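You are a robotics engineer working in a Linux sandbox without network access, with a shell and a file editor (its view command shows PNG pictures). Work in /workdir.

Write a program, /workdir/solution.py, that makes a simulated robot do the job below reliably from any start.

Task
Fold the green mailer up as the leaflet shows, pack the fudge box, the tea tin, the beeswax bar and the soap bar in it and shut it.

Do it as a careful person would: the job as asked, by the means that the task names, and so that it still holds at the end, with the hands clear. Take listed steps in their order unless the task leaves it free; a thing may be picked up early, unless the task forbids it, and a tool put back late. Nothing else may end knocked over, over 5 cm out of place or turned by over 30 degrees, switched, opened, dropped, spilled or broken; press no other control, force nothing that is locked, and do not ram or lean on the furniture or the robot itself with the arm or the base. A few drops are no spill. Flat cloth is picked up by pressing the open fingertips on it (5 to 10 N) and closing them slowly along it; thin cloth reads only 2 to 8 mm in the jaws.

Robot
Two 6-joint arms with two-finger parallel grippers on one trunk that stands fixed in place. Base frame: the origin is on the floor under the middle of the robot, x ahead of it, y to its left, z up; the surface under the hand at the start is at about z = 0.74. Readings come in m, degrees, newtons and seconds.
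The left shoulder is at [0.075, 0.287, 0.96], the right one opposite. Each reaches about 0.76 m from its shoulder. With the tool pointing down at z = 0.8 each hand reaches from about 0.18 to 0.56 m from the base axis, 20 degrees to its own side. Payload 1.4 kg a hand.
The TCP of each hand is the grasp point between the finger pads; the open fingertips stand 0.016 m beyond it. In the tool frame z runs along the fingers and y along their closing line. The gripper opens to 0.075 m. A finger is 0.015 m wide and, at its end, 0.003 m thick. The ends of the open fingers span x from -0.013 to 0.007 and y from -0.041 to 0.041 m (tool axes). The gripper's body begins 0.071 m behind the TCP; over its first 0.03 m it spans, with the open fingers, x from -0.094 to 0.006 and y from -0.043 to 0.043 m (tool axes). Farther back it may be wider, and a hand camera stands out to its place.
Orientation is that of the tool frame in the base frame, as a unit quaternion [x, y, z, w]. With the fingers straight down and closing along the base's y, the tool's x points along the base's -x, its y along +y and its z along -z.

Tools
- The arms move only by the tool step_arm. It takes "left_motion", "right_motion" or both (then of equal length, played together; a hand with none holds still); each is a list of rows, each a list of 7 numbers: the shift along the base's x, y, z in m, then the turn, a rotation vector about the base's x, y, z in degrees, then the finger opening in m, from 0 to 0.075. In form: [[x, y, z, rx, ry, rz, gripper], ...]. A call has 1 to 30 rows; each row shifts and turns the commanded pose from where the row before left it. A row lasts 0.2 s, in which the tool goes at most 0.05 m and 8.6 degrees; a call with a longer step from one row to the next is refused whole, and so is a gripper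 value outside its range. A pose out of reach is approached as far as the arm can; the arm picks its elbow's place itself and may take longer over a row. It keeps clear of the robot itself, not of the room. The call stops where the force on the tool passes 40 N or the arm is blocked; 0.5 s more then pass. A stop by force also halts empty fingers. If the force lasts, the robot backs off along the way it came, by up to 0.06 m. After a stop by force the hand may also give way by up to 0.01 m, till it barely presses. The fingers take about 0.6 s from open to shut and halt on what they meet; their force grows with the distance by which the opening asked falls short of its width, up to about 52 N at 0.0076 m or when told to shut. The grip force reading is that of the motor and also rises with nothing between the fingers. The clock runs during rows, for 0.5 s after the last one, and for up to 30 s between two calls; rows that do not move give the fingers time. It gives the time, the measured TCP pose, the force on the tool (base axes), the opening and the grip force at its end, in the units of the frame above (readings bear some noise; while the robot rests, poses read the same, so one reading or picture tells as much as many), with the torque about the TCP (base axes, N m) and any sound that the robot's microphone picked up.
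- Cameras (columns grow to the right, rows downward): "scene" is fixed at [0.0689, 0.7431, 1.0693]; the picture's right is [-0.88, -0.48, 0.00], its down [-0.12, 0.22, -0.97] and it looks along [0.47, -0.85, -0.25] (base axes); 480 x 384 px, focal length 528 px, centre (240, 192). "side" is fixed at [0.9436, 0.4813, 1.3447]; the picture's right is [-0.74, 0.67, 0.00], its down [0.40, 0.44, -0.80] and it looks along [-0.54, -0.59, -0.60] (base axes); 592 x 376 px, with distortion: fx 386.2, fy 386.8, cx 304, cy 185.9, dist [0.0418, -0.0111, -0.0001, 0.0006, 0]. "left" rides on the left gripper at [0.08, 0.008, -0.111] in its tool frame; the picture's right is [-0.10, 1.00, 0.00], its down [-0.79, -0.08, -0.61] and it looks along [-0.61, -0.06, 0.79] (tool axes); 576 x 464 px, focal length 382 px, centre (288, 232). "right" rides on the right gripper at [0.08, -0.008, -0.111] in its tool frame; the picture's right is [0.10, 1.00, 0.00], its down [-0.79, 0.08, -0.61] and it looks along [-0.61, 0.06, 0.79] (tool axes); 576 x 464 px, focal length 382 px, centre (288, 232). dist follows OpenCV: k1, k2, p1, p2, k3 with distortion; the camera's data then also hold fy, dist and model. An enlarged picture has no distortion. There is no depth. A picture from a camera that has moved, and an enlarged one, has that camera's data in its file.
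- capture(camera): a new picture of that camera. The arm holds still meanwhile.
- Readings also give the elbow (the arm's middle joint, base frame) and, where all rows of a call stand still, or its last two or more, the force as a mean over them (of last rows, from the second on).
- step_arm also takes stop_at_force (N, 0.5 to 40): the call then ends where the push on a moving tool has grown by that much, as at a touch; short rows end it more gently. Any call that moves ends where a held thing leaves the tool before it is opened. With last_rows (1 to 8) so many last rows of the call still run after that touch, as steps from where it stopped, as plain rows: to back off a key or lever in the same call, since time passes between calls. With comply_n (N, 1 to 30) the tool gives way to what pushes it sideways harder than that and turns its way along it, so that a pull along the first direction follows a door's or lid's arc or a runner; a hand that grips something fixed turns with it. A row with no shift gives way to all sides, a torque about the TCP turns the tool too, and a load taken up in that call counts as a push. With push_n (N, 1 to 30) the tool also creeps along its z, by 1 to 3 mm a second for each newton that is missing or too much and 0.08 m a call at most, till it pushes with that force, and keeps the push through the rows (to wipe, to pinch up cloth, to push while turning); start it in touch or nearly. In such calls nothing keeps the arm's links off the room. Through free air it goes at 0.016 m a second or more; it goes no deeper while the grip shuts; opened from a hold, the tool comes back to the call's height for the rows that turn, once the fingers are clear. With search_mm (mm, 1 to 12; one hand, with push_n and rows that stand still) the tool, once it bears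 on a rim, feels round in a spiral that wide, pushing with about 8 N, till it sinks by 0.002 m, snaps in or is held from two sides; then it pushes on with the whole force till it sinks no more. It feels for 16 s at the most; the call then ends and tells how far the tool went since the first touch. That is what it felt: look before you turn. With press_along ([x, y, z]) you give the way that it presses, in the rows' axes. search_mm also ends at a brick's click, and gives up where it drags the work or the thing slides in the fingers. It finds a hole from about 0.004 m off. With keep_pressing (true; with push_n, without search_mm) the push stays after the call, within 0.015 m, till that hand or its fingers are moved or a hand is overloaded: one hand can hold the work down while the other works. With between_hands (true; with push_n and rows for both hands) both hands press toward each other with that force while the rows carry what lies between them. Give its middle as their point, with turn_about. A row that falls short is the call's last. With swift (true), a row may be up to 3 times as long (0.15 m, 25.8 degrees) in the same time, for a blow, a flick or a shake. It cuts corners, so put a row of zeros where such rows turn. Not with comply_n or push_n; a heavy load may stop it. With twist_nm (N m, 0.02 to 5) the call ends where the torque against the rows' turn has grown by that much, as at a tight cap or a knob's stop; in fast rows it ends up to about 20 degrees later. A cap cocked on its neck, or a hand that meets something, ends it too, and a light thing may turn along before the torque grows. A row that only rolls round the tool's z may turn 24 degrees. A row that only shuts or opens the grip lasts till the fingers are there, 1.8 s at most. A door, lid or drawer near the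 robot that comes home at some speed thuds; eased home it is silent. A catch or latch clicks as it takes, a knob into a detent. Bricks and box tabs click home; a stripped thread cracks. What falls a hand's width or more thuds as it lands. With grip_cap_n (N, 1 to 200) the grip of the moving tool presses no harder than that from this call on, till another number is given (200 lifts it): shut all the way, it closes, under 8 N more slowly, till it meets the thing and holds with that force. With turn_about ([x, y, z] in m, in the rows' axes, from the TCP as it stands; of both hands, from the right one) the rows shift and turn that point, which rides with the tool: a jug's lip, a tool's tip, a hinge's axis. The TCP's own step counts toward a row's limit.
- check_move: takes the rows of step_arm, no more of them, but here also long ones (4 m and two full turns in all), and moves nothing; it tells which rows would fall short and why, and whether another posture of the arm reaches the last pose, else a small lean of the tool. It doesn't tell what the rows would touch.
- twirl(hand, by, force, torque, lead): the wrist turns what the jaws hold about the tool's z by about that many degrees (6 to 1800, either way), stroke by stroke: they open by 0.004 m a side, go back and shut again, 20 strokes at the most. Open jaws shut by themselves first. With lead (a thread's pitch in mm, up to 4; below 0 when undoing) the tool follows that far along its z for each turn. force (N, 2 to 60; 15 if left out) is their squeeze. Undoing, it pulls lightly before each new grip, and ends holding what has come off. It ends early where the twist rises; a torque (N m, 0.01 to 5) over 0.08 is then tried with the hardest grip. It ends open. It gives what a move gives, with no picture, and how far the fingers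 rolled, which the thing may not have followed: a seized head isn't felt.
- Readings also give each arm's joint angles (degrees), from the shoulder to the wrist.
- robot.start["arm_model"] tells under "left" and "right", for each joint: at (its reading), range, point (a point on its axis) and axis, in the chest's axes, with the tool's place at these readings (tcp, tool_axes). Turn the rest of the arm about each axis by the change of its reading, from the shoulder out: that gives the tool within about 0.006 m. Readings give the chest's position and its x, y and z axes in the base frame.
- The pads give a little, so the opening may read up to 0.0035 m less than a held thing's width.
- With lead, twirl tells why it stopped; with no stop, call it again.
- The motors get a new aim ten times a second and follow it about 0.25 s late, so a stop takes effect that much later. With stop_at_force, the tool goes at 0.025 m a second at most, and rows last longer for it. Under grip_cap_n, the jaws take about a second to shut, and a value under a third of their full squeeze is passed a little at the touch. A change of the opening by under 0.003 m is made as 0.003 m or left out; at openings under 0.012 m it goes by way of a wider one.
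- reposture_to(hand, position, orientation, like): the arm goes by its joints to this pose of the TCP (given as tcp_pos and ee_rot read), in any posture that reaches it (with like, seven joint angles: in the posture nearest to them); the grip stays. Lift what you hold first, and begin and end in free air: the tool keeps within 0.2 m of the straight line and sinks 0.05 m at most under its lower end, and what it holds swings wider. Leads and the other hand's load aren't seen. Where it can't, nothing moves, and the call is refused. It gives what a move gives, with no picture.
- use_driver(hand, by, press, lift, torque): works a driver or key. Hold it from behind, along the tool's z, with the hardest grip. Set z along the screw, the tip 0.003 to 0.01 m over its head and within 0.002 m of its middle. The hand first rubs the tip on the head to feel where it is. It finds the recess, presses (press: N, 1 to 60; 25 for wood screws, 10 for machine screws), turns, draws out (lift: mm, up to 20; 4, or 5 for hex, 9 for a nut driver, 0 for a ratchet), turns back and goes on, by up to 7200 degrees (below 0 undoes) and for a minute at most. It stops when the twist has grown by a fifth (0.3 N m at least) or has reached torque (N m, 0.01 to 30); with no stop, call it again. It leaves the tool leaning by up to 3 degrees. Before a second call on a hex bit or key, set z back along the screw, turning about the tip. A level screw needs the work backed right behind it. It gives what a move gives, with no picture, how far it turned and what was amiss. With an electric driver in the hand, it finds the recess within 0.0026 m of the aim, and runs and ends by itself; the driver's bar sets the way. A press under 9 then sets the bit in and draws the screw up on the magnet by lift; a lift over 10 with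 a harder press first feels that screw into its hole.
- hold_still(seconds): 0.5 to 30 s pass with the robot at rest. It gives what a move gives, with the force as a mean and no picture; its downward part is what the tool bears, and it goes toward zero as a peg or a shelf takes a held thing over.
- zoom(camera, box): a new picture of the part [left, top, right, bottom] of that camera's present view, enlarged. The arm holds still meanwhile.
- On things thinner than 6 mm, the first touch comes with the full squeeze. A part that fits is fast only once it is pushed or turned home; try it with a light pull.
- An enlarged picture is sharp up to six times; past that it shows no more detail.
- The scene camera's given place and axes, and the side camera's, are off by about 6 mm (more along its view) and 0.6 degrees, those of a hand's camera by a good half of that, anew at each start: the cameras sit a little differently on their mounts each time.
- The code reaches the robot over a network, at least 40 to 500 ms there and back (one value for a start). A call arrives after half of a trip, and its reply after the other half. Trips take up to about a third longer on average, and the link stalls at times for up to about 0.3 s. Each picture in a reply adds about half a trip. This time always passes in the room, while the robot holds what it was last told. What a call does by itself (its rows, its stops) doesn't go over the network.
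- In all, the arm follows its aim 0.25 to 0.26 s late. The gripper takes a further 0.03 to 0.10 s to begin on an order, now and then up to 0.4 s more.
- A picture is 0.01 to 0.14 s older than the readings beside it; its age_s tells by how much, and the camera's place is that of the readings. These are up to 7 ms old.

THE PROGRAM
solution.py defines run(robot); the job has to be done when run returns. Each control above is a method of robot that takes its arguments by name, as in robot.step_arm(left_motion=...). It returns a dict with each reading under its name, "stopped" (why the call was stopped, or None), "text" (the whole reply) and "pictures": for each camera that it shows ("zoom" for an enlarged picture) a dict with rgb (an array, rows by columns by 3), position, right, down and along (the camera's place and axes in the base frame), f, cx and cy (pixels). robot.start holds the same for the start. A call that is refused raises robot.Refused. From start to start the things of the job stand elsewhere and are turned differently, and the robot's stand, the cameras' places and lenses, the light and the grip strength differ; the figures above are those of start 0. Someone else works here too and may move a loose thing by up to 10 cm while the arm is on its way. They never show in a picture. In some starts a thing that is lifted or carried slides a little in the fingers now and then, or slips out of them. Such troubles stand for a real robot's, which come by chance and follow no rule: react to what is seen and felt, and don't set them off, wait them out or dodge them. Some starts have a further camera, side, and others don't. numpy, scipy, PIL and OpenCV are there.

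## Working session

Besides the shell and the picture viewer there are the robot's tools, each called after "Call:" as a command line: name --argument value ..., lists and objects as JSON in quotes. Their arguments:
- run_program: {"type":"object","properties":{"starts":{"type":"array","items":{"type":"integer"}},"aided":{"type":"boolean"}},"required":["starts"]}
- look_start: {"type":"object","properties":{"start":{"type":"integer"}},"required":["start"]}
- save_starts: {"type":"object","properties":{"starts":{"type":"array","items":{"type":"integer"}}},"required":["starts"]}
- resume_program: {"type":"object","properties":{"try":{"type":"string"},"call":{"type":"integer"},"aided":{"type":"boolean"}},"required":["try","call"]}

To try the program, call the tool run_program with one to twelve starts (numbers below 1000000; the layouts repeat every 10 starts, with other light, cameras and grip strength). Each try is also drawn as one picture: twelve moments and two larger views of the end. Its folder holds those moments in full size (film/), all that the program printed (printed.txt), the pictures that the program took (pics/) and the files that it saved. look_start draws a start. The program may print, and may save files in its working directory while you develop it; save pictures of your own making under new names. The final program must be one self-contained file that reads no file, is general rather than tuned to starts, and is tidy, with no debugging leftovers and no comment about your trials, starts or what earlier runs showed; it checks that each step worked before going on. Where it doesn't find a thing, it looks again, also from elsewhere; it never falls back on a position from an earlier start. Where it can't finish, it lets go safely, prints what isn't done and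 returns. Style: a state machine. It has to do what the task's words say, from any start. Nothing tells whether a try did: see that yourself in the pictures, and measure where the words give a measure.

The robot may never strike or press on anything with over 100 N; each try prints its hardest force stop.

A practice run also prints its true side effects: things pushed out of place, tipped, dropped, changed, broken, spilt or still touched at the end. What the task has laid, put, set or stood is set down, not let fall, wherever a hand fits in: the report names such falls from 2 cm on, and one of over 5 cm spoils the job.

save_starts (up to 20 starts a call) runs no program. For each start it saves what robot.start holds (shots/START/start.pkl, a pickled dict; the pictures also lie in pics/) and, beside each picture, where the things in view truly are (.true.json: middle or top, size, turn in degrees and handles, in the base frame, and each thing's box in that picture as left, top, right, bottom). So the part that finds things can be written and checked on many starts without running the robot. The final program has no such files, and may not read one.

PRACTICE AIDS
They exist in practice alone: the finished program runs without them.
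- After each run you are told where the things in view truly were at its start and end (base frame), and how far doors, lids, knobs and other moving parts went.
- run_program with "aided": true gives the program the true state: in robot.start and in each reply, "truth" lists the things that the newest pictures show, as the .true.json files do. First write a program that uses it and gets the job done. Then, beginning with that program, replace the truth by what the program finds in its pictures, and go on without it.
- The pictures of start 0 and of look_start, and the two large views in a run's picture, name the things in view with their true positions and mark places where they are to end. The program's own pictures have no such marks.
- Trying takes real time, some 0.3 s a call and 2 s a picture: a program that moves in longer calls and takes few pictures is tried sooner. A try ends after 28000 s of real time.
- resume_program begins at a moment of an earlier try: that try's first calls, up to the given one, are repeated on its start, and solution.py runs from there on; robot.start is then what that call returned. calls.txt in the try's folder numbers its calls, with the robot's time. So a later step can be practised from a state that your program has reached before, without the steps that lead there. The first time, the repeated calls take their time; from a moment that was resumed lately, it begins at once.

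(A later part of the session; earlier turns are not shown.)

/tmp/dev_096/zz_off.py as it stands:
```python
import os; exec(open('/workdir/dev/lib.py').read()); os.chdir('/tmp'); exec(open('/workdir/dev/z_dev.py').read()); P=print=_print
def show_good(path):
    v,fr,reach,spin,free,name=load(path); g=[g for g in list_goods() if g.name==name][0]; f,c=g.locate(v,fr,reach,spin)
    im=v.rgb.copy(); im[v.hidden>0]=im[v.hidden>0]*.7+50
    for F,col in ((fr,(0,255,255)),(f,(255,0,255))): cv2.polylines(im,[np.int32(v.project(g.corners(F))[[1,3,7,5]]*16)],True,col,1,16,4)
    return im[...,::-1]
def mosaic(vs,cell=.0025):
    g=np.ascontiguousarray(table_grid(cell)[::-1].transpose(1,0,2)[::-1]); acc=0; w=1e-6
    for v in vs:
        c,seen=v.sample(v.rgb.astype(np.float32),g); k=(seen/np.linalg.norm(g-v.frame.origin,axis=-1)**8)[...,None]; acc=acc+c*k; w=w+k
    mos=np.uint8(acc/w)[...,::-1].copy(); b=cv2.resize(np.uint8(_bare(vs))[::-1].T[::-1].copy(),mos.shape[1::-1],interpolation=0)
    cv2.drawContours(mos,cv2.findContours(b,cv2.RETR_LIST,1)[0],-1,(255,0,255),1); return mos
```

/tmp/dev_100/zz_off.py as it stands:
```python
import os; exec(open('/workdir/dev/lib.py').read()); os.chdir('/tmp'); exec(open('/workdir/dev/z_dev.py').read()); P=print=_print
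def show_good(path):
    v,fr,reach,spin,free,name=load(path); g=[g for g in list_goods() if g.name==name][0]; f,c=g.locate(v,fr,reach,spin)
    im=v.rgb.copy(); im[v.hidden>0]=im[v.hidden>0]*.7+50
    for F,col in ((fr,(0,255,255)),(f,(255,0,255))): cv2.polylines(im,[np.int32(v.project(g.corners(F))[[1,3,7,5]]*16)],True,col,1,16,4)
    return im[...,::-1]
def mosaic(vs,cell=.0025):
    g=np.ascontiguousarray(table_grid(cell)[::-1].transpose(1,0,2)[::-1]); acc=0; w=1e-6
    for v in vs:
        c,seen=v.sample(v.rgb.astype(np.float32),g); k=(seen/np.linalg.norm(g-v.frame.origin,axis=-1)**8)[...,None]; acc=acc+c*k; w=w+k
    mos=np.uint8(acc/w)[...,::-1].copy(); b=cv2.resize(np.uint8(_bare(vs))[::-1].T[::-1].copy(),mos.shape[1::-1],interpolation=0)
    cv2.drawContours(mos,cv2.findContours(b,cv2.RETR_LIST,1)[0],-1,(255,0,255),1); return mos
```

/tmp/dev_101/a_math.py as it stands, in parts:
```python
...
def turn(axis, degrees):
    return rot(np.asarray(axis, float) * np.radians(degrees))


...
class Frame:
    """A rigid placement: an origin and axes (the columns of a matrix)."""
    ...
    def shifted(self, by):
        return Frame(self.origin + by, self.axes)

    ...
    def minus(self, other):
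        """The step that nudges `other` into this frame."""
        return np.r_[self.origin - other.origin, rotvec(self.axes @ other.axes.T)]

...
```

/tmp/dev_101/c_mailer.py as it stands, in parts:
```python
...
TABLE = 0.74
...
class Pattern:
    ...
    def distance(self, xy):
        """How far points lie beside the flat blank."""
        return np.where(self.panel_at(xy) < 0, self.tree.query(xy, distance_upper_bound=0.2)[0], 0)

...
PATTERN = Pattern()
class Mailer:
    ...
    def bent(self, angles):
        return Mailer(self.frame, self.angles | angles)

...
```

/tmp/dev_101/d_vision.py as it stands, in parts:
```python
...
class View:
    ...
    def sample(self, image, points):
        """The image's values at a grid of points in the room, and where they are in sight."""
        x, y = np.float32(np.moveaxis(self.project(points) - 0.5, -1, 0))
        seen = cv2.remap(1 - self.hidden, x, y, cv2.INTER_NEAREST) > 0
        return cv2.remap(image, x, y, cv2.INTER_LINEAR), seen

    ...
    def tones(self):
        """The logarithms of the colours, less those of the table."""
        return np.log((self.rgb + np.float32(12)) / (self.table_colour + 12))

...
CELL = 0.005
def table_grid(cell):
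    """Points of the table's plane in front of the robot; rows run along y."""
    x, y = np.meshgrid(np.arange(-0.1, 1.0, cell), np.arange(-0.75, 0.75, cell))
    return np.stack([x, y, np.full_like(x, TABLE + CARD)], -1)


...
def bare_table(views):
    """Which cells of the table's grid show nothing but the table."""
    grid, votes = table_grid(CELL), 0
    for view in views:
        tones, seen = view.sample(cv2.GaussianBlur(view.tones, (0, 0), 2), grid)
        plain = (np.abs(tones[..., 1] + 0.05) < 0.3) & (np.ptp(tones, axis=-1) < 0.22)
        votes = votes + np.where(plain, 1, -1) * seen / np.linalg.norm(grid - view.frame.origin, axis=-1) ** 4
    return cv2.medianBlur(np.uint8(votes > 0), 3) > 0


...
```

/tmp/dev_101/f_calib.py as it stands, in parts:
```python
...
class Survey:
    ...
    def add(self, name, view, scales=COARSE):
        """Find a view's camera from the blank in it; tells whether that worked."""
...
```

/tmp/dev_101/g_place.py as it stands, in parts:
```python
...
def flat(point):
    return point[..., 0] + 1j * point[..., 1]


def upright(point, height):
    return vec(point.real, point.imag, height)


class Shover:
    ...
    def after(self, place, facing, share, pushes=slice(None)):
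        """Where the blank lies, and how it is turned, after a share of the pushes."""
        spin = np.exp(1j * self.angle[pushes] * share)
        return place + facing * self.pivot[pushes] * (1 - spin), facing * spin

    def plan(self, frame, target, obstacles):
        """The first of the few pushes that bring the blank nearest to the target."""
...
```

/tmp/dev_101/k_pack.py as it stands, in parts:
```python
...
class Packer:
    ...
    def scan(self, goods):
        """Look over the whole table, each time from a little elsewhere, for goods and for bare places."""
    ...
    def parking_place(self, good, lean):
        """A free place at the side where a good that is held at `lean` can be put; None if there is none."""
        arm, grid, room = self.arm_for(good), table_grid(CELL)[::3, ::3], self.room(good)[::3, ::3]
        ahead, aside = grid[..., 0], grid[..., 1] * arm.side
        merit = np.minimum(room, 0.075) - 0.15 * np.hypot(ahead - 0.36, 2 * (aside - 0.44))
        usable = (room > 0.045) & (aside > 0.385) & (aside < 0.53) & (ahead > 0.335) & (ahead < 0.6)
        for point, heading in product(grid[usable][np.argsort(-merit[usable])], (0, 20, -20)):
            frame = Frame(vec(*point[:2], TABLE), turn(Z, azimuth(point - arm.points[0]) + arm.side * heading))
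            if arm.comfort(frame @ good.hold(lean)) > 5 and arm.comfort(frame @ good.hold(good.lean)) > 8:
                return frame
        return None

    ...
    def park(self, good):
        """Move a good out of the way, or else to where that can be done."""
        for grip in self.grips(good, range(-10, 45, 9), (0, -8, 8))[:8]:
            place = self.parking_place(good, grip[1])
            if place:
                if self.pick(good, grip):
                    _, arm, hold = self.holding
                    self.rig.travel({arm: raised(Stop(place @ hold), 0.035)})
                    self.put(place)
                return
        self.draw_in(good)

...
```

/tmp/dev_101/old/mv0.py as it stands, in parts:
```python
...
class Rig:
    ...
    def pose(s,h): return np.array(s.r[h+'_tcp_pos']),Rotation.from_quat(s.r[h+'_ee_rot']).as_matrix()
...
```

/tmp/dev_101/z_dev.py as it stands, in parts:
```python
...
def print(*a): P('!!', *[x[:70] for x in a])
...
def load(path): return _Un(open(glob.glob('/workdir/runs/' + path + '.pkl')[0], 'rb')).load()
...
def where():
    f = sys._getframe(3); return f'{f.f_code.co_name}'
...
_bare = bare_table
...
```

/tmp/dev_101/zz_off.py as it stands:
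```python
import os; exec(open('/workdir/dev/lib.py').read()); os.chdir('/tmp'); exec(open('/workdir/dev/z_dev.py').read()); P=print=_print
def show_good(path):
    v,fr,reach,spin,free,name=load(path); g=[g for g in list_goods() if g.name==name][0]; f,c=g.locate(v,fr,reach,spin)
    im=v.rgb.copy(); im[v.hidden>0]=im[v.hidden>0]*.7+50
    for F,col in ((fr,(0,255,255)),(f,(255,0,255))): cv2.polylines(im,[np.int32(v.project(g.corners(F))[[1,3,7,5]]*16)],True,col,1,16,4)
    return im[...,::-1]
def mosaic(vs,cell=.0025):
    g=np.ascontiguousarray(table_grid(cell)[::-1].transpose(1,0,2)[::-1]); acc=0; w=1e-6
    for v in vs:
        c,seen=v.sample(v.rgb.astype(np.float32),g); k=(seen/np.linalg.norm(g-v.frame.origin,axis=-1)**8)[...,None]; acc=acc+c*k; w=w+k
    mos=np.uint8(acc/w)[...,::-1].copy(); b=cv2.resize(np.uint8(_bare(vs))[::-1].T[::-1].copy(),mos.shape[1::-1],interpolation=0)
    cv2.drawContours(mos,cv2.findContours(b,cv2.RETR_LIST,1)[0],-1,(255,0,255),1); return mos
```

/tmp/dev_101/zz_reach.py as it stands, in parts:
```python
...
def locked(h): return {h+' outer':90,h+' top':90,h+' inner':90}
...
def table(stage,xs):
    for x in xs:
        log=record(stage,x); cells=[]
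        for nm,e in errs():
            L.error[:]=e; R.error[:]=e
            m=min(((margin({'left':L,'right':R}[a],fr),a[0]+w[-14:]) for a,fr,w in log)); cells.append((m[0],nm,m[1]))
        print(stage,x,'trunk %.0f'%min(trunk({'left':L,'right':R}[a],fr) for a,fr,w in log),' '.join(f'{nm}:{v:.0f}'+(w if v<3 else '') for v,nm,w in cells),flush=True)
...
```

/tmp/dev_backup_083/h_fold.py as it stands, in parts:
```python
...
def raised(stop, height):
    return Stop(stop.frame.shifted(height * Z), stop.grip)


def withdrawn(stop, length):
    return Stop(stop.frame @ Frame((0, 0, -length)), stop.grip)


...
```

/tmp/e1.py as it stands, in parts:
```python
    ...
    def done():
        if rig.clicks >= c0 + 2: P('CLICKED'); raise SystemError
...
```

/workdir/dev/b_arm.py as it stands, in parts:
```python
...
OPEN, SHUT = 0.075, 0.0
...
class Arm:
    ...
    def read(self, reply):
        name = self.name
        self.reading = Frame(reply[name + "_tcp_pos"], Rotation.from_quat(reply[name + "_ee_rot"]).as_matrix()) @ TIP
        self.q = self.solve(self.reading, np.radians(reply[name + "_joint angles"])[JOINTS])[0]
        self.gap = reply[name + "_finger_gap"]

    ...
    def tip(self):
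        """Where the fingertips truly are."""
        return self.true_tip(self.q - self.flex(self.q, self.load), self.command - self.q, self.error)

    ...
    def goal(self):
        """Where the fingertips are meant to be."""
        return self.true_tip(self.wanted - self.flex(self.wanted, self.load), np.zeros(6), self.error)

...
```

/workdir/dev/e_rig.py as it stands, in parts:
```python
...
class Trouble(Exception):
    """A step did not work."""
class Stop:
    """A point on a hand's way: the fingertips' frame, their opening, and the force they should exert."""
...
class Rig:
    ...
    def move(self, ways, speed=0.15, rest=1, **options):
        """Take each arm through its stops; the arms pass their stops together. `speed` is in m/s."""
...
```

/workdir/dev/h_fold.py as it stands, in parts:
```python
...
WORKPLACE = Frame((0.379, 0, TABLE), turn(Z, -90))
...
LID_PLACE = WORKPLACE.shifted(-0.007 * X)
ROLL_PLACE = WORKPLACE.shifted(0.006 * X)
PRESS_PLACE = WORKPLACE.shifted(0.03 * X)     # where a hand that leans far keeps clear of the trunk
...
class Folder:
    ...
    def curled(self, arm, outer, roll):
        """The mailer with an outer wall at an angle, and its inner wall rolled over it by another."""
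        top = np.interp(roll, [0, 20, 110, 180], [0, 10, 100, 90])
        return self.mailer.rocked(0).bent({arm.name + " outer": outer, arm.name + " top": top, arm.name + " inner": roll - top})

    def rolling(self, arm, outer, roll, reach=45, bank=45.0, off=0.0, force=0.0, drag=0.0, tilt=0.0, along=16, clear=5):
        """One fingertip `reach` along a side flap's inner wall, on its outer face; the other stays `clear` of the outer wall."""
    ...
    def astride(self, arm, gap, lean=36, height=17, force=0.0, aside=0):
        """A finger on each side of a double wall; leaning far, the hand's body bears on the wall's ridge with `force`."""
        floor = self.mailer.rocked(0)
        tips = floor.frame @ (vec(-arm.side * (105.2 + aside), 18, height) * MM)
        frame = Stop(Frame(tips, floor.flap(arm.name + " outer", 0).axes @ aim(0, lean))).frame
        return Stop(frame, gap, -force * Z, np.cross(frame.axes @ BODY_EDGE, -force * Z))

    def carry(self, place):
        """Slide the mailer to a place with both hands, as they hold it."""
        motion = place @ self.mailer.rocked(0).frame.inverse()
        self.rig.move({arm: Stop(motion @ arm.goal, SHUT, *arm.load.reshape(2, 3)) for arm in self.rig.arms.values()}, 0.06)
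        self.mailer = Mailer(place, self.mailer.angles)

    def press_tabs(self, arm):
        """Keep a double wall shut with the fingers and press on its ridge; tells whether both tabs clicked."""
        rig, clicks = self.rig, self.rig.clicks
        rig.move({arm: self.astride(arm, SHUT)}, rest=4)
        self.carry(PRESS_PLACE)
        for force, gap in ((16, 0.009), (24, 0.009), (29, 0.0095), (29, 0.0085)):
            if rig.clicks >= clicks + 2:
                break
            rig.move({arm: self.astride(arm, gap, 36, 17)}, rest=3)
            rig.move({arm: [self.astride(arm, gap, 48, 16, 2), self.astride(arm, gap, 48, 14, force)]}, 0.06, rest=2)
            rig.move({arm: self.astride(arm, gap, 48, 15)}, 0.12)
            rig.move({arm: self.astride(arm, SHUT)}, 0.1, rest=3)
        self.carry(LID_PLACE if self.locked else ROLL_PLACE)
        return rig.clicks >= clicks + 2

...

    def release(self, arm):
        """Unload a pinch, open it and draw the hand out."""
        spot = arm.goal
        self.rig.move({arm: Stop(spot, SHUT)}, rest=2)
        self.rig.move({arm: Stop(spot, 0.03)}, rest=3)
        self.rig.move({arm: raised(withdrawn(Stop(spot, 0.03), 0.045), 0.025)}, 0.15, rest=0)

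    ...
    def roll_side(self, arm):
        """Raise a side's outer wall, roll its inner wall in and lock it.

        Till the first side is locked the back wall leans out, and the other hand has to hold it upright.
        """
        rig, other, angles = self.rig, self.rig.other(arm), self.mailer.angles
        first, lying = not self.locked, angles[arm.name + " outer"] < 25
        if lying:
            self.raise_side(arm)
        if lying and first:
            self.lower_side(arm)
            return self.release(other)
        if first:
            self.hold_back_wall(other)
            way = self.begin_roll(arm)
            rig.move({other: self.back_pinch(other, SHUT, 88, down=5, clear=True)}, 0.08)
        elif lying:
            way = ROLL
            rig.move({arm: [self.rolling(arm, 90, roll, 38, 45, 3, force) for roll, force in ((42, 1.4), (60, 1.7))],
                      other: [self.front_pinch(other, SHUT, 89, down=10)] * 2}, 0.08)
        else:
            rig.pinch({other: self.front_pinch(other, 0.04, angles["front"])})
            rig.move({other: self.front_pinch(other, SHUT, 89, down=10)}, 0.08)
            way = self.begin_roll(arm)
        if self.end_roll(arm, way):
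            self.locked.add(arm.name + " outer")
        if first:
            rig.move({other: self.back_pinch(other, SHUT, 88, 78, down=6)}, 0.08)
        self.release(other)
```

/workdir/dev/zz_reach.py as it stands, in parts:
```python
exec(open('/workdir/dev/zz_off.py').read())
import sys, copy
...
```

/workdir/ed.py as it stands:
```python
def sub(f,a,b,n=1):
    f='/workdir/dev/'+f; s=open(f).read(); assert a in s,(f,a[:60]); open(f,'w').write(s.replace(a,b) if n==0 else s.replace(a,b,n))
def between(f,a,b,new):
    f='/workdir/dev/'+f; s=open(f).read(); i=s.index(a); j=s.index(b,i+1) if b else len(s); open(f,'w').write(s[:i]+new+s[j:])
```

View /tmp/m.png

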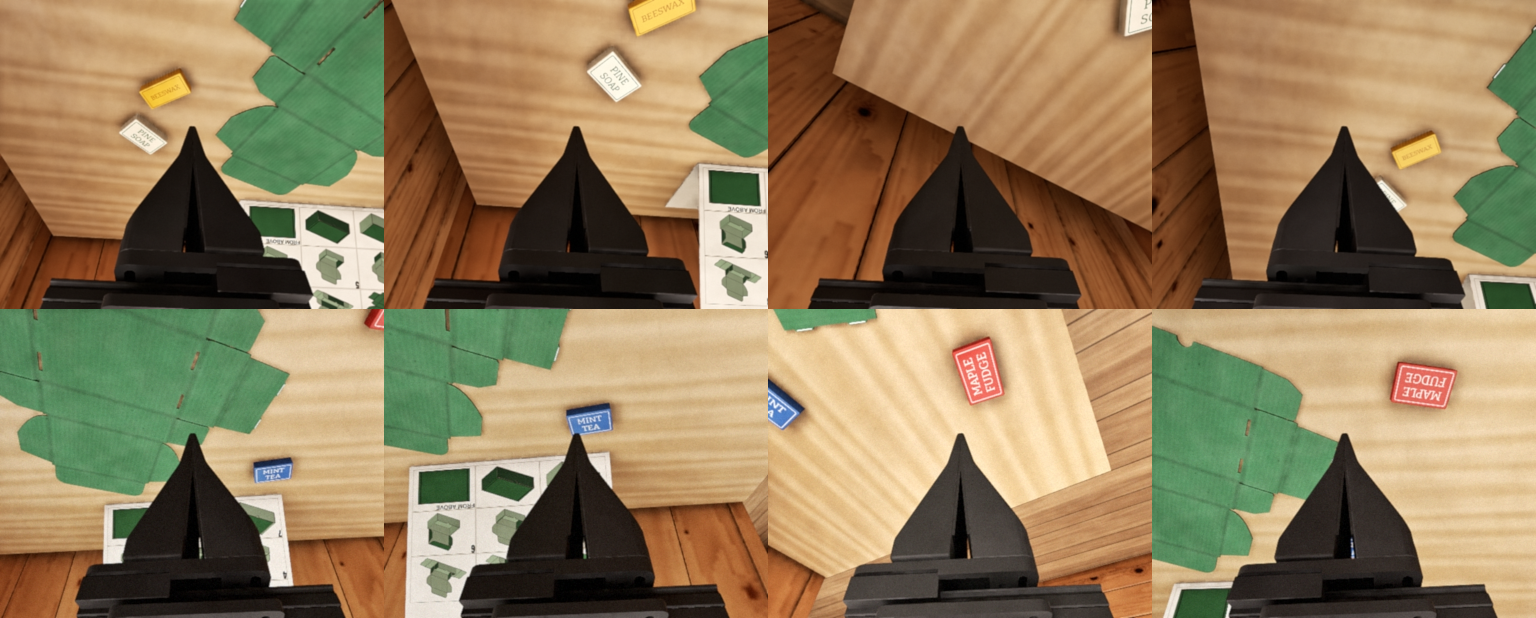

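```bash
cd /workdir; cat > /tmp/ed2.py <<'E'
from ed import *
f='h_fold.py'
between(f,'    def press_tabs(self, arm):','    def release(self, arm):','''    def press_tabs(self, arm, clicks):
        """Keep a double wall shut with the fingers and press on its ridge, till `clicks` have been heard."""
        rig = self.rig
        rig.move({arm: self.astride(arm, SHUT)}, rest=4)
        self.carry(PRESS_PLACE)
        for force, gap in ((23, 0.0095), (28, 0.0095), (29, 0.009), (29, 0.0105), (30, 0.0095)):
            if rig.clicks >= clicks:
                break
            rig.move({arm: self.astride(arm, gap)}, rest=3)
            rig.move({arm: [self.astride(arm, gap, 48, 17, 2), self.astride(arm, gap, 48, 15, force)]}, 0.06, rest=4)
            rig.move({arm: [self.astride(arm, gap, 48, 15), self.astride(arm, gap, height=12)]}, 0.12)
            rig.move({arm: self.astride(arm, SHUT, height=12)}, rest=3)
        self.carry(LID_PLACE if self.locked else ROLL_PLACE)

    def end_roll(self, arm, way):
        """Roll the inner wall down and lock both its tabs; a wall that stays loose is given room to spring back."""
        rig, clicks = self.rig, self.rig.clicks + 2
        try:
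            if way:
                rig.move({arm: [self.rolling(arm, 90, *pose, 0.9 * pose[0] / pose[1], 2.5 * (pose[0] > 120)) for pose in way]}, 0.08)
                if np.linalg.norm(arm.tip.origin - arm.goal.origin) > 0.03:
                    raise Trouble("the inner wall has not rolled in")
            self.press_tabs(arm, clicks)
        finally:
            free = self.astride(arm, OPEN, height=32, aside=16)
            if rig.clicks >= clicks:
                free = self.astride(arm, 0.03)
                self.locked.add(arm.name + " outer")
                self.mailer = self.curled(arm, 90, 180).bent({f"{arm.name} {wall} ear": 90 for wall in ("front", "back")})
            if arm.load.any():
                rig.move({arm: Stop(arm.tip)}, 0.1)
            rig.move({arm: Stop(arm.goal, max(arm.gap, 0.03))}, rest=2)
            rig.move({arm: [free, raised(withdrawn(free, 0.03), 0.05)]}, 0.08, rest=0)

''')
sub(f,'''        if self.end_roll(arm, way):
            self.locked.add(arm.name + " outer")
''','''        self.end_roll(arm, way)
''')
sub('d_vision.py','''        plain = (np.abs(tones[..., 1] + 0.05) < 0.3) & (np.ptp(tones, axis=-1) < 0.22)
''','''        red, green, blue = np.moveaxis(tones, -1, 0)
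        warmth = 0.22 + 0.4 * np.maximum(-green, 0)    # wood is redder in the shade
        plain = (np.abs(green + 0.22) < 0.47) & (blue - red < 0.22) & (red - blue < warmth) & (np.abs(2 * green - red - blue) < 0.3)
''')
sub('k_pack.py','''        """Move a good out of the way, or else to where that can be done."""
''','''        """Move a good out of the way, or else to where that can be done."""
        if self.parking_place(good, good.lean) is None:
            return self.scan([])
''')
sub('k_pack.py','usable = (room > 0.045) &','usable = (room > (0.045 if self.scans < 3 else 0.03)) &')
E
python3 /tmp/ed2.py; cat > /tmp/q.py <<'E'
exec(open('/workdir/dev/zz_off.py').read())
ims=[];seen=set()
for p in sorted(glob.glob('/workdir/runs/*/scan_*'))[::-1]:
    run=p.split('/')[-2]
    if run in seen or int(run[:3])<81: continue
    seen.add(run)
    try: views,TT=load(run+'/'+p.split('/')[-1][:-4]); b=_bare(views)
    except Exception as e: print(run,e); continue
    im=cv2.cvtColor(np.uint8(b)*200,cv2.COLOR_GRAY2BGR)
    for s in (1,-1): cv2.rectangle(im,(int((.335+.1)/CELL),int((.75+s*.385)/CELL)),(int(.7/CELL),int((.75+s*.53)/CELL)),(0,0,255))
    cv2.putText(im,run[-2:],(2,20),0,.6,(0,255,0),2); ims.append(im)
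ims+= [ims[0]*0]*(-len(ims)%8)
cv2.imwrite('/tmp/m.png',np.vstack([np.hstack(ims[i:i+8]) for i in range(0,len(ims),8)]))
job,TT=load('100_start52/c_52'); p=job.packer; p.bare=_bare(load('100_start52/scan_*')[0])
for g in p.goods: print(g.name,g.lean,p.parking_place(g,g.lean) and p.parking_place(g,g.lean).origin.round(3)*1000)
E
python3 /tmp/q.py; ./lb 100_start51 150 | uniq | grep -E "!!|JUMP|==|stopped" | awk '{printf "%s ; ", $0} END {print ""}' | cut -c1-3500
```

```text
beeswax bar 20 [ 365. -435.  740.]
tea tin 27 [440. 435. 740.]
soap bar 23 [ 365. -435.  740.]
fudge box 27 [425. 435. 740.]
 [177] JUMP fudge box 42 -31 ; !! place blank: something is in the way of a hand ; !! place blank: something is in the way of a hand ; !! place blank: something is in the way of a hand ;  [343] stopped in row 5 (right hand): the held thing left the tool (reset) [0.8, -0.2, 2.4] [-0.5, -0.1, 0.1] ; !! pack: something is in the way of a hand ;  [777] JUMP green mailer 26 0 ;  [809] stopped in row 3 (right hand): the held thing left the tool (reset) [-1.3, -0.2, 0.5] [0.7, -0.1, 0.9] ; 
```

View /tmp/m.png

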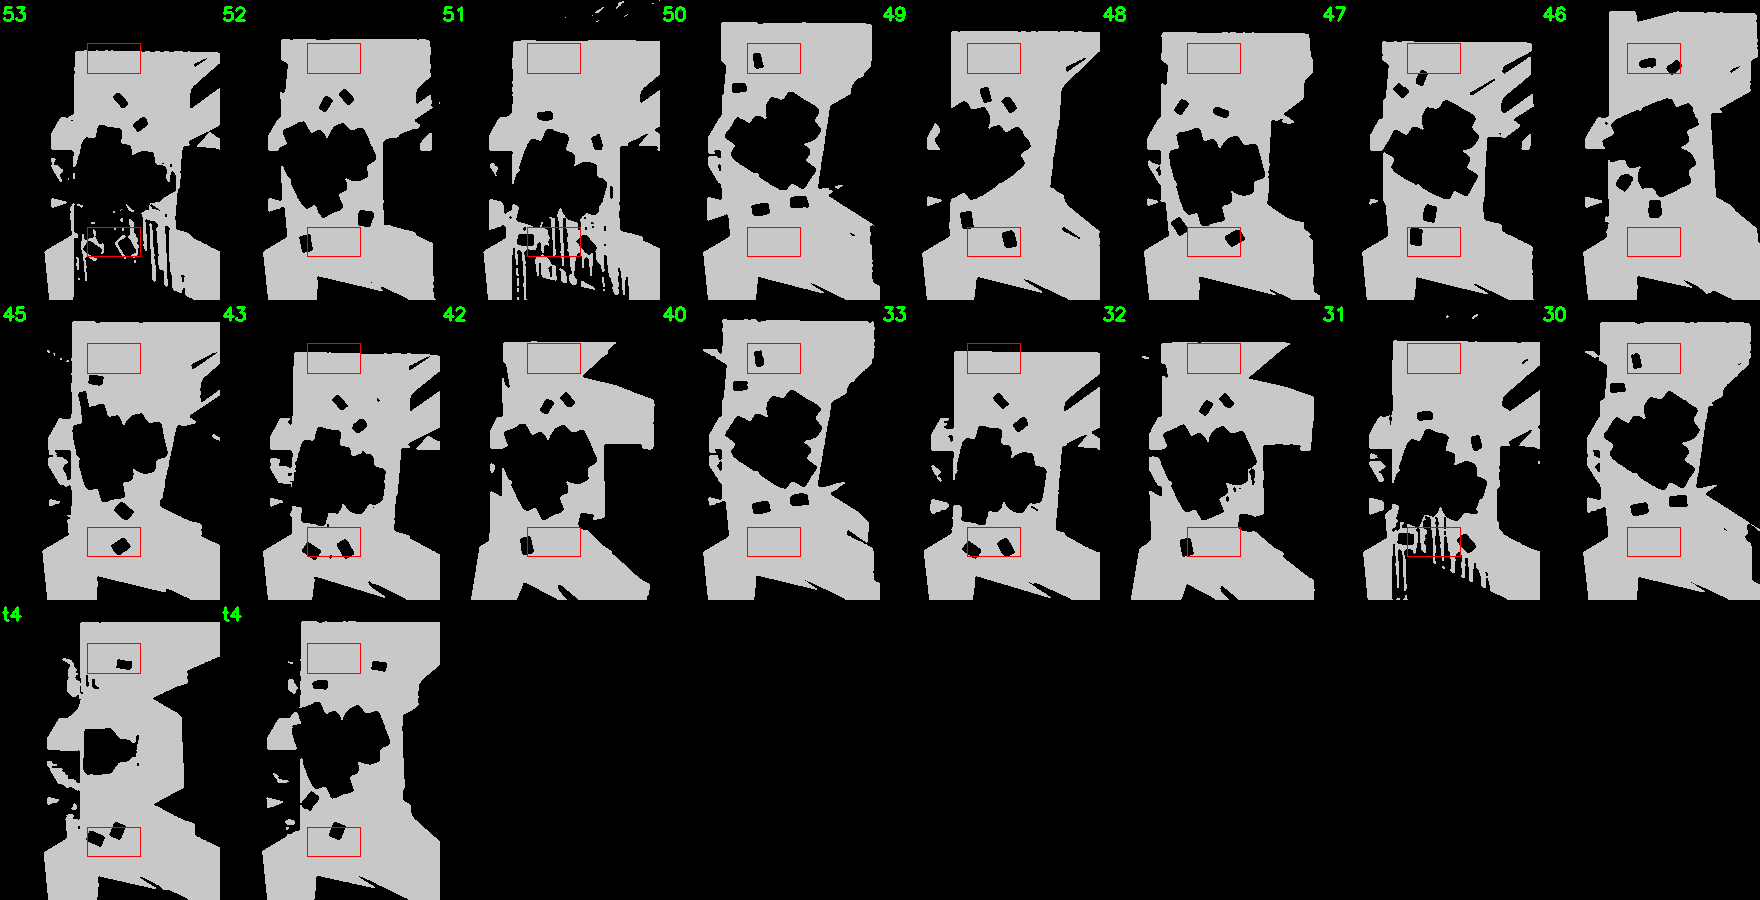

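```bash
cd /workdir; cat > /tmp/q2.py <<'E'
exec(open('/workdir/dev/zz_off.py').read())
np.set_printoptions(precision=2)
for run in ('100_start53','100_start51','093_start31'):
    views,TT=load(run+'/scan_*'); G=table_grid(CELL)
    zone=(G[...,0]>.34)&(G[...,0]<.6)&(G[...,1]>.39)&(G[...,1]<.53)
    for v in views[0:8:2]:
        t,s=v.sample(cv2.GaussianBlur(v.tones,(0,0),2),G); t=t[zone&s]
        if len(t)>50: print(run,v.table_colour,np.percentile(t[:,1],[30,60,90]),np.percentile(t[:,2]-t[:,0],[30,60,90]),np.percentile(2*t[:,1]-t[:,0]-t[:,2],[30,60,90]))
E
python3 /tmp/q2.py; ./lv 100_start51 168 200 150 | cut -c1-150; cat dev/g_place.py
```

```text
100_start53 [169. 134.  90.] [0.17 0.22 0.29] [0.13 0.2  0.93] [-0.03 -0.01  0.01]
100_start53 [169. 134.  90.] [0.19 0.28 0.37] [0.12 0.21 1.01] [-0.05 -0.01  0.01]
100_start53 [169. 134.  90.] [0.15 0.27 0.34] [0.09 0.17 0.85] [-0.04 -0.01  0.01]
100_start53 [169. 134.  90.] [0.18 0.34 0.42] [0.1  0.19 0.93] [-0.14 -0.02  0.  ]
100_start51 [157. 134.  95.] [0.11 0.15 0.19] [0.08 0.13 0.17] [-0.03 -0.01  0.  ]
100_start51 [157. 134.  95.] [0.25 0.29 0.34] [0.09 0.13 0.18] [-0.03 -0.01  0.  ]
100_start51 [157. 134.  95.] [0.21 0.26 0.31] [0.08 0.13 0.18] [-0.03 -0.01  0.  ]
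100_start51 [157. 134.  95.] [0.17 0.21 0.25] [0.1  0.14 0.18] [-0.03 -0.02 -0.01]
093_start31 [171. 137.  93.] [0.15 0.19 0.23] [0.07 0.12 0.16] [-0.02 -0.01  0.01]
093_start31 [171. 137.  93.] [0.19 0.23 0.28] [0.07 0.12 0.17] [-0.02 -0.    0.01]
093_start31 [171. 137.  93.] [0.2  0.25 0.3 ] [0.07 0.13 0.17] [-0.02 -0.01  0.01]
093_start31 [171. 137.  93.] [0.27 0.31 0.34] [0.09 0.13 0.17] [-0.03 -0.01  0.  ]
 [168] .put r [565.1 -112.6 96.1] m[0 3 2] r1 g52.7 F3/0 | 408 135 741 -72.0 
 put soap [485 -435] -18 e[9 -1] 0 t0
== clear_table @168
== place_blank @168
 [170] .stand_back travel lr | 408 135 741 -72.0 
 [173] blank [410 140] -72 | 408 135 741 -72.0 
 [174] .shove r [254.7 -0.5 12.1] m[2 0 0] r1 g0.0 F3/38 | 408 135 741 -72.0 
 [176] .shove r [254.6 -2.1 2.5] m[2 -2 3] r0 g0.0 P[0 0 -3] F6/38 | 408 135 741 -72.0 
 [177] JUMP fudge box 42 -31
 [177] .shove r [154.8 -33. 9.6] m[-1 1 -2] r1 g0.0 F8/38 | 380 220 742 -77.0 
 [178] .shove r [155.3 -29.8 85.4] m[0 4 5] r1 g0.0 F2/38 | 380 220 742 -77.0 
== place_blank @178
 [181] .stand_back travel lr | 380 220 742 -77.0 
 [184] blank [382 224] -77 | 380 220 742 -77.0 
 [185] .shove l [-162.7 211. 18.8] m[2 1 7] r1 g0.0 F7/41 | 380 220 742 -77.0 
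!! place blank: something is in the way of a hand
== place_blank @190
 [191] .back_off l [-164.7 214.3 19.2] m[0 4 7] r1 g30.1 F3/0 | 380 218 742 -77.0 
 [192] .back_off l [-163.8 204.9 62.3] m[0 5 1] r1 g30.1 F11/0 | 380 218 742 -77.0 
 [193] .back_off l [-166.6 201.2 140.3] m[-3 2 -1] r0 g30.1 F3/0 | 380 218 742 -77.0 
 [195] .stand_back travel lr | 380 218 742 -77.0 
 [199] .stand_back travel lr | 380 218 742 -77.0 


# ---------------------------------------------------------------- shoving the blank into place
# Points of the table's plane are complex numbers here, and so are turns.

CENTROID, GYRATION = 0.0666j, 0.18
# Places on the blank's right half where a finger can push (mm), and the way each edge faces (degrees).
PUSH_SPOTS = [(35, -129.5, -90), (85, -129.5, -90), (135, -125, -87), (166.5, -98, 0), (210, -62.5, -87), (238.5, 0, 0),
              (210, 62.5, 87), (166.5, 98, 0), (143, 174, -29), (150.3, 210, 0), (130, 241.2, 70.5), (92, 283, 0),
              (15, 315.8, 90), (55, 315.8, 90)]


def flat(point):
    return point[..., 0] + 1j * point[..., 1]


def upright(point, height):
    return vec(point.real, point.imag, height)


class Shover:
    """Plans pushes on the flat blank's edges. Each push turns the blank about a fixed centre."""

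    def __init__(self, rig):
        self.rig = rig
        rows = []
        for x, y, facing in PUSH_SPOTS + [(-x, y, 180 - facing) for x, y, facing in PUSH_SPOTS]:
            spot, inward = (x + 1j * y) * MM, -np.exp(1j * np.radians(facing))
            for slant in (-12, 0, 12):
                force = inward * np.exp(1j * np.radians(slant))
                rate = ((spot - CENTROID).conjugate() * force).imag / GYRATION ** 2 + 1e-6
                pivot = CENTROID + 1j * force / rate
                for length in (0.014, 0.02, 0.03, 0.045, 0.07, 0.1, 0.14):
                    rows.append((spot, inward, pivot, np.sign(rate) * length / abs(spot - pivot)))
        self.spot, self.inward, self.pivot, angle = np.array(rows).T
        self.angle = angle.real
        self.hull = flat(cv2.convexHull(np.float32(PATTERN.edge))[:, 0])

    def after(self, place, facing, share, pushes=slice(None)):
        """Where the blank lies, and how it is turned, after a share of the pushes."""
        spin = np.exp(1j * self.angle[pushes] * share)
        return place + facing * self.pivot[pushes] * (1 - spin), facing * spin

    def plan(self, frame, target, obstacles):
        """The first of the few pushes that bring the blank nearest to the target."""
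        place, facing = np.array([flat(frame.origin)]), np.array([flat(frame.axes[:, 0])])
        extent = (place + facing * self.hull).real
        near, far = min(extent.min() - 0.003, 0.16), max(extent.max() + 0.003, target.origin[0] + 0.335)
        shoulders = np.array([flat(arm.points[0]) for arm in self.rig.arms.values()])
        first, best = None, (np.inf, None)
        for depth in range(5):
            allowed = np.abs(self.angle) < 0.7
            for share in (0, 0.5, 1):
                places, facings = self.after(place[:, None], facing[:, None], share)
                finger = places + facings * self.spot
                reach = np.abs(finger[..., None] - shoulders).min(-1)
                extent = (places[..., None] + facings[..., None] * self.hull).real
                allowed = allowed & (finger.real > target.origin[0] - 0.04) & (reach < 0.53) & (extent.min(-1) > near)
                allowed &= (extent.max(-1) < far) & (places.real > min(target.origin[0] - 0.02, frame.origin[0] - 0.003))
            cost = (np.abs(places - flat(target.origin)) + 0.25 * np.abs(np.angle(facings / flat(target.axes[:, 0]))))
            for obstacle in obstacles:
                local = (obstacle - places) / facings
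                cost += 0.1 * np.clip(1 - PATTERN.distance(np.stack([local.real, local.imag], -1)) / 0.06, 0, 1)
            cost = np.where(allowed, cost, np.inf).ravel()
            order = np.argsort(cost)[:min(3000, allowed.sum())]
            cells = np.c_[places.real.ravel()[order] / 0.012, places.imag.ravel()[order] / 0.012, np.angle(facings.ravel()[order]) / 0.08]
            order = order[np.sort(np.unique(cells.round(), axis=0, return_index=True)[1])[:60]]
            if not len(order):
                break
            first = order if first is None else first[order // len(self.angle)]
            place, facing = places.ravel()[order], facings.ravel()[order]
            best = min(best, (cost[order[0]] + 0.008 * depth, first[0]))
        if best[1] is None:
            raise Trouble("no edge of the blank can be reached")
        return best[1]

    def shove(self, frame, push):
        """Carry out a push; returns the arm and where the blank should now lie."""
        rig, poses = self.rig, [self.after(flat(frame.origin), flat(frame.axes[:, 0]), share, push) for share in np.linspace(0, 1, 5)]
        place, facing = poses[2]
        middle = upright(place + facing * self.spot[push], TABLE)
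        arm = min(rig.arms.values(), key=lambda arm: np.linalg.norm(arm.points[0] - middle))
        along = 1j * self.inward[push]
        along *= np.sign((facing * along / flat(middle - arm.points[0])).real)

        def finger(pose, back, height):
            point = upright(pose[0] + pose[1] * (self.spot[push] - back * self.inward[push]), TABLE + height)
            return arm.outreach(Frame(point, aim(np.angle(pose[1] * along, deg=True))))

        rig.move({arm: [Stop(finger(poses[0], 0.014, 0.08), SHUT), Stop(finger(poses[0], 0.014, 0.012))]}, 0.2)
        rig.settle(arm, within=0.002)
        rig.move({arm: Stop(finger(poses[0], 0.014, 0), force=-2 * Z)}, 0.03, rest=2)
        level = (arm.tip.origin - arm.goal.origin)[2].clip(-0.001, 0.008) - 0.001
        rig.move({arm: [Stop(finger(pose, -0.001, level), force=-2 * Z) for pose in poses + poses[-1:]]
                  + [Stop(finger(poses[-1], 0.012, 0.01 + level))]}, 0.06, rest=0)
        rig.move({arm: Stop(finger(poses[-1], 0.012, 0.08))}, 0.2, rest=0)
        return arm, Frame(upright(poses[-1][0], TABLE), turn(Z, np.angle(poses[-1][1], deg=True)))
```

```bash
cd /workdir; cat > /tmp/ed3.py <<'E'
from ed import *
sub('d_vision.py','''        warmth = 0.22 + 0.4 * np.maximum(-green, 0)    # wood is redder in the shade
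        plain = (np.abs(green + 0.22) < 0.47) & (blue - red < 0.22) & (red - blue < warmth) & (np.abs(2 * green - red - blue) < 0.3)
''','''        hue = blue - red - 0.3 * green    # wood is redder in the shade and paler in the sun
        plain = (np.abs(green + 0.1) < 0.6) & (np.abs(hue) < 0.22) & (np.abs(2 * green - red - blue) < 0.3)
''')
f='g_place.py'
sub(f,'first, best = None, (np.inf, None)','first, best, toll = None, (np.inf, None), np.zeros(1)')
between(f,'            cost = (np.abs(places','            order = np.argsort(cost)','''            tolls, landing = toll[:, None] + np.zeros(places.shape), place[:, None] + facing[:, None] * (self.spot - 0.014 * self.inward)
            for obstacle in obstacles:
                local = (obstacle - places) / facings
                tolls += 0.08 * np.clip(1 - PATTERN.distance(np.stack([local.real, local.imag], -1)) / 0.05, 0, 1)
                tolls += 0.2 * (np.abs(landing - obstacle) < 0.06)
            cost = np.abs(places - flat(target.origin)) + 0.25 * np.abs(np.angle(facings / flat(target.axes[:, 0]))) + tolls
            cost = np.where(allowed, cost, np.inf).ravel()
''')
sub(f,'place, facing = places.ravel()[order], facings.ravel()[order]','place, facing, toll = places.ravel()[order], facings.ravel()[order], tolls.ravel()[order]')
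sub(f,'''"""Carry out a push; returns the arm and where the blank should now lie."""''','''"""Carry out a push with the shut fingertips, which slide on the table."""''')
sub(f,'''        return arm, Frame(upright(poses[-1][0], TABLE), turn(Z, np.angle(poses[-1][1], deg=True)))
''','')
E
python3 /tmp/ed3.py; python3 /tmp/q.py >/dev/null; cat > /tmp/q3.py <<'E'
exec(open('/workdir/dev/zz_off.py').read())
import re,time
for run in ('100_start50','100_start51','100_start53','095_start46','095_start47','095_start48','095_start49','094_start45','094_start42'):
    L=open(f'/workdir/runs/{run}/log.txt').read(); m=re.search(r'== place_blank @(\d+)',L)
    if not m: continue
    job,TT=load(f'{run}/c_{m[1]}'); tm=TT['green mailer']; fr=Frame((*tm['centre'][:2],TABLE),turn(Z,tm['yaw']))
    obs=[flat(g.frame.origin) for g in job.packer.goods]; s=job.shover; tg=WORKPLACE.shifted(.008*X); out=[]; t0=time.time()
    for k in range(14):
        miss=fr.minus(tg)
        if np.linalg.norm(miss[:2])<.015 and abs(miss[5])<.06: break
        p,f=s.after(flat(fr.origin),flat(fr.axes[:,0]),1,s.plan(fr,tg,obs)); fr=Frame(upright(p,TABLE),turn(Z,np.angle(f,deg=True)))
        loc=(np.array(obs)-p)/f; out.append(f"{p.real*1000:.0f},{p.imag*1000:.0f},{fr.yaw:.0f}({min(PATTERN.distance(np.c_[loc.real,loc.imag]).min(),.2)*1000:.0f})")
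    print(run[-2:],len(out),round(time.time()-t0),*out)
E
python3 /tmp/q3.py; cat dev/j_lid.py
```

```text
50 4 1 386,-63,-127(68) 400,-39,-117(131) 370,-36,-106(154) 392,-0,-91(152)
51 3 1 408,119,-76(100) 387,129,-83(87) 395,4,-90(200)
53 3 1 378,121,-87(134) 377,-4,-95(163) 387,1,-90(168)
46 5 2 388,-20,-43(176) 413,-51,-57(141) 368,11,-70(182) 400,-12,-85(182) 387,-3,-90(196)
47 4 1 376,-18,-133(148) 399,51,-115(153) 367,-35,-106(172) 390,1,-91(191)
48 1 0 385,-4,-92(148)
49 8 3 438,156,164(123) 449,244,-179(62) 424,130,-164(155) 453,132,-143(124) 394,46,-124(177) 406,55,-118(167) 370,-29,-108(162) 394,5,-93(189)
45 1 0 383,-2,-92(194)
42 4 1 366,135,-105(89) 373,137,-102(85) 377,-5,-98(184) 386,11,-91(187)


# ---------------------------------------------------------------- the lid

class Closer(Folder):
    def tuck_pinch(self, arm, tuck, lid, grip, down=0.0, most=0):
        mailer = self.mailer.rocked(0).bent({"lid": lid, "tuck": tuck})
        flap, moment = mailer.flap("tuck"), resistance("tuck", tuck, most) / 2 * (down > 0)
        frame = flap @ Frame((-arm.side * 0.062, 0.036, 0), turn(X, -90) @ aim(90 - 90 * arm.side, 55))
        stop = loaded(frame, grip, mailer.frame.axes @ vec(0, max(moment - 0.1, 0) / 0.13, -down), [(flap, moment)])
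        stop.mailer = mailer
        return stop

    def start_tuck(self):
        """Pinch the tuck flap and bend it forward, pressing down the lid so that the box stays put."""
        rig, arms, lid = self.rig, self.rig.arms.values(), self.mailer.angles["lid"]
        rig.pinch({arm: self.tuck_pinch(arm, 0, lid, 0.04) for arm in arms}, 0.02, 0.035, 0)
        for way in ([(8, 4), (20, 7)], [(35, 8), (50, 9)], [(70, 10)], [(85, 11)], [(98, 12)]):
            rig.move({arm: [self.tuck_pinch(arm, tuck, -3, SHUT, down) for tuck, down in way] for arm in arms}, 0.08, rest=2)
        rig.move({arm: [self.tuck_pinch(arm, tuck, -1, SHUT, down, 98) for tuck, down in ((80, 8), (65, 4), (52, 0.1))] for arm in arms}, 0.08, rest=2)
        self.mailer = self.mailer.bent({"lid": 0, "tuck": 52})
        self.drop_ears()

    def straddling(self, name, angle, along, reach, bank, heading, lean, off=0.0, clear=0.0, force=0.0, down=0.0):
        """One fingertip on a lid flap's outer face, the other behind the lid."""
        mailer = self.mailer.rocked(0).bent({name: angle})
        flap, flush = mailer.flap(name), mailer.flap(name, 0)
        axes, push = flush.axes @ turn(X, -90 - bank), force * flap.axes[:, 2]
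        tip = flap @ vec(along * MM, reach * MM, -CARD / 2 - off * MM)
        gap = max((flush.inverse() @ tip)[2] + CARD / 2 + clear * MM, 0) / np.cos(np.radians(bank))
        frame = Frame(tip - gap / 2 * (flush.axes @ turn(X, -bank))[:, 2], axes @ aim(heading, lean))
        stop = Stop(frame, gap, push - down * Z, np.cross(tip - frame.origin, push))
        stop.mailer = mailer
        return stop

    def wing_pinch(self, arm, angle, grip=SHUT):
        mailer = self.mailer.rocked(0).bent({arm.name + " wing": angle})
        stop = Stop(mailer.flap(arm.name + " wing") @ Frame((0.06, 0.033, 0), turn(X, -90) @ aim(0, -22)), grip)
        stop.mailer = mailer
        return stop

    def start_wings(self, most=92):
        """Pinch both wings and turn them forward."""
        rig, arms, rest = self.rig, self.rig.arms.values(), springback(most)

        def turned(arm, angle, before=0):
            flap = self.mailer.rocked(0).flap(arm.name + " wing", angle)
            return loaded(self.wing_pinch(arm, angle).frame, SHUT, -1.5 * Z, [(flap, resistance("wing", angle, before))])

        rig.pinch({arm: self.wing_pinch(arm, self.mailer.angles[arm.name + " wing"], 0.04) for arm in arms}, rise=0)
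        for angles in ((10, 30), (45, 60), (76, most)):
            rig.move({arm: [turned(arm, angle) for angle in angles] for arm in arms}, 0.1, rest=2)
        rig.move({arm: [turned(arm, angle, most) for angle in (76, 60, rest)] for arm in arms}, 0.1, rest=2)
        self.mailer = self.mailer.bent({arm.name + " wing": rest for arm in arms})
        rig.move({arm: self.wing_pinch(arm, rest, 0.03) for arm in arms}, 0.05, rest=3)
        rig.move({arm: withdrawn(self.wing_pinch(arm, rest, 0.03), 0.07) for arm in arms}, 0.12, rest=0)

    def finish_wings(self, most=156):
        """Push both wings inward at once, and squeeze them toward the lid so that they spring back to square."""
        rig, arms = self.rig, self.rig.arms.values()

        def at(*poses):
            return {arm: [self.straddling(arm.name + " wing", angle, 72, reach, bank, 180, 35, *rest)
                          for angle, reach, bank, *rest in poses] for arm in arms}

        now = min(self.mailer.angles[arm.name + " wing"] for arm in arms)
        rig.travel({arm: way[0] for arm, way in at((now, 75, 8, 30, 8)).items()})
        rig.move(at((now, 40, 13, 10, 8)), 0.1, rest=2)
        rig.settle(*arms, within=0.003)
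        for poses in ([(now, 42, 15, 1, 8), (65, 42, 18, 2, 6, 1)], [(82, 42, 20, 2, 5, 2)], [(100, 42, 20, 2, 3, 3)],
                      [(120, 43, 18, 1, 0, 2)], [(140, 45, 12, 0, 0, 1)], [(most, 46, 3, 0, -1)]):
            rig.move(at(*poses), 0.06, rest=2)
        rig.move(at((140, 45, 12, 0, 2), (115, 43, 18, 2, 4), (90, 42, 18, 4, 6), (85, 42, 14, 14, 8)), 0.08)
        rig.move(at((85, 42, 8, 55, 8)), 0.12, rest=0)
        self.mailer = self.mailer.bent({arm.name + " wing": springback(most) for arm in arms})

    def corner(self, lid, tuck=115, bank=28, off=0.0, clear=0.0, down=2.5):
        """The fingers astride the crease between the lid and the tuck flap."""
        self.mailer = self.mailer.bent({"lid": lid})
        return self.straddling("tuck", tuck, 20, 30, bank, 180, np.interp(lid, [5, 30], [52, 42]), off, clear, 0, down)

    def squeeze_tuck(self):
        """Push the tuck flap down and squeeze it, while the other hand holds an upright lid by its wing.

        The flap is bent no further than needed, since it is its spring that keeps the lid shut.
        """
        rig, arm, other = self.rig, self.rig.right, self.rig.left
        lid, tuck, wing = (self.mailer.angles[name] for name in ("lid", "tuck", "left wing"))
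        prop, more = self.wing_pinch(other, wing, 0.04), 0
        if lid < 25:
            rig.pinch({other: prop}, rise=0)
        rig.travel({arm: raised(self.corner(lid, tuck, 12, 14, 8, 0), 0.03)})
        rig.move({arm: self.corner(lid, tuck, 15, 13, 8, 0)}, 0.1, rest=2)
        rig.settle(arm, within=0.002)
        rig.move({arm: self.corner(lid, tuck, 16, 0, 8, 0.5)}, 0.06)
        for angle, bank, clear, down in ((68, 18, 8, 3), (85, 20, 6, 4.5), (98, 22, 3, 5), (108, 24, 1, 4.5), (115, 26, 0, 4)):
            rig.move({arm: self.corner(lid, max(angle, tuck), bank, 0, clear, down + more)}, 0.06, rest=2)
            more += np.clip((arm.tip.origin - arm.goal.origin)[2] / 0.004, -2, 2)
        if lid < 25:
            rig.move({other: Stop(prop.frame, 0.018)}, rest=3)
            rig.move({other: withdrawn(Stop(prop.frame), 0.07)}, 0.12, rest=0)
            rig.travel({other: self.lookout(other)})

    def shut_lid(self):
        """Swing the lid by its squeezed corner till the flaps are in the box, and press it home."""
        rig, arm = self.rig, self.rig.right
        self.squeeze_tuck()
        slips = rig.slips
        for angles in ((8,), (20, 30), (40, 50), (58,), (65,), (71,)):
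            if angles[0] > self.mailer.angles["lid"]:
                rig.move({arm: [self.corner(angle) for angle in angles]}, 0.06, rest=2)
            if rig.slips > slips and angles[0] < 65:
                raise Trouble("the tuck flap has slipped from the fingers")
        if (arm.tip.origin - arm.goal.origin)[2] > 0.012:
            raise Trouble("a flap has caught on a wall")
        rig.move({arm: [self.on_lid(73, 45, 0.04, 4), self.on_lid(74, 65, 0.04, 4), self.on_lid(75, 78, 0.03, 4)]}, 0.06, rest=2)
        self.press_home()

    def on_lid(self, lid, bank, gap, down):
        """One fingertip on the lid near its front edge."""
        mailer = self.mailer.rocked(0).bent({"lid": lid, "tuck": 95})
        flush = mailer.flap("tuck", 0)
        axes, tip = flush.axes @ turn(X, -90 - bank), flush @ vec(0.02, -0.027, -CARD / 2)
        stop = Stop(Frame(tip + gap / 2 * (flush.axes @ turn(X, -bank))[:, 2], axes @ aim(180, 42)), gap, -down * Z)
        stop.mailer = mailer
        return stop

    def press_home(self):
        rig, arm = self.rig, self.rig.right
        for lid, down in ((80, 5), (85, 7), (90, 12), (90, 18)):
            rig.move({arm: self.on_lid(lid, lid + 6, 0.014, down)}, 0.05, rest=2)
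        clear = self.on_lid(86, 92, 0.014, 0)
        rig.move({arm: [self.on_lid(90, 96, 0.014, 0), clear]}, 0.05, rest=2)
        rig.move({arm: raised(clear, 0.08)}, 0.1, rest=0)
        self.mailer = self.mailer.bent({"lid": 90, "tuck": 90})

    def press_lid(self):
        """Press down a lid whose flaps are in the box already."""
        over = self.on_lid(75, 81, 0.014, 0)
        self.rig.travel({self.rig.right: raised(over, 0.05)})
        self.rig.move({self.rig.right: over}, 0.08)
        self.press_home()
```

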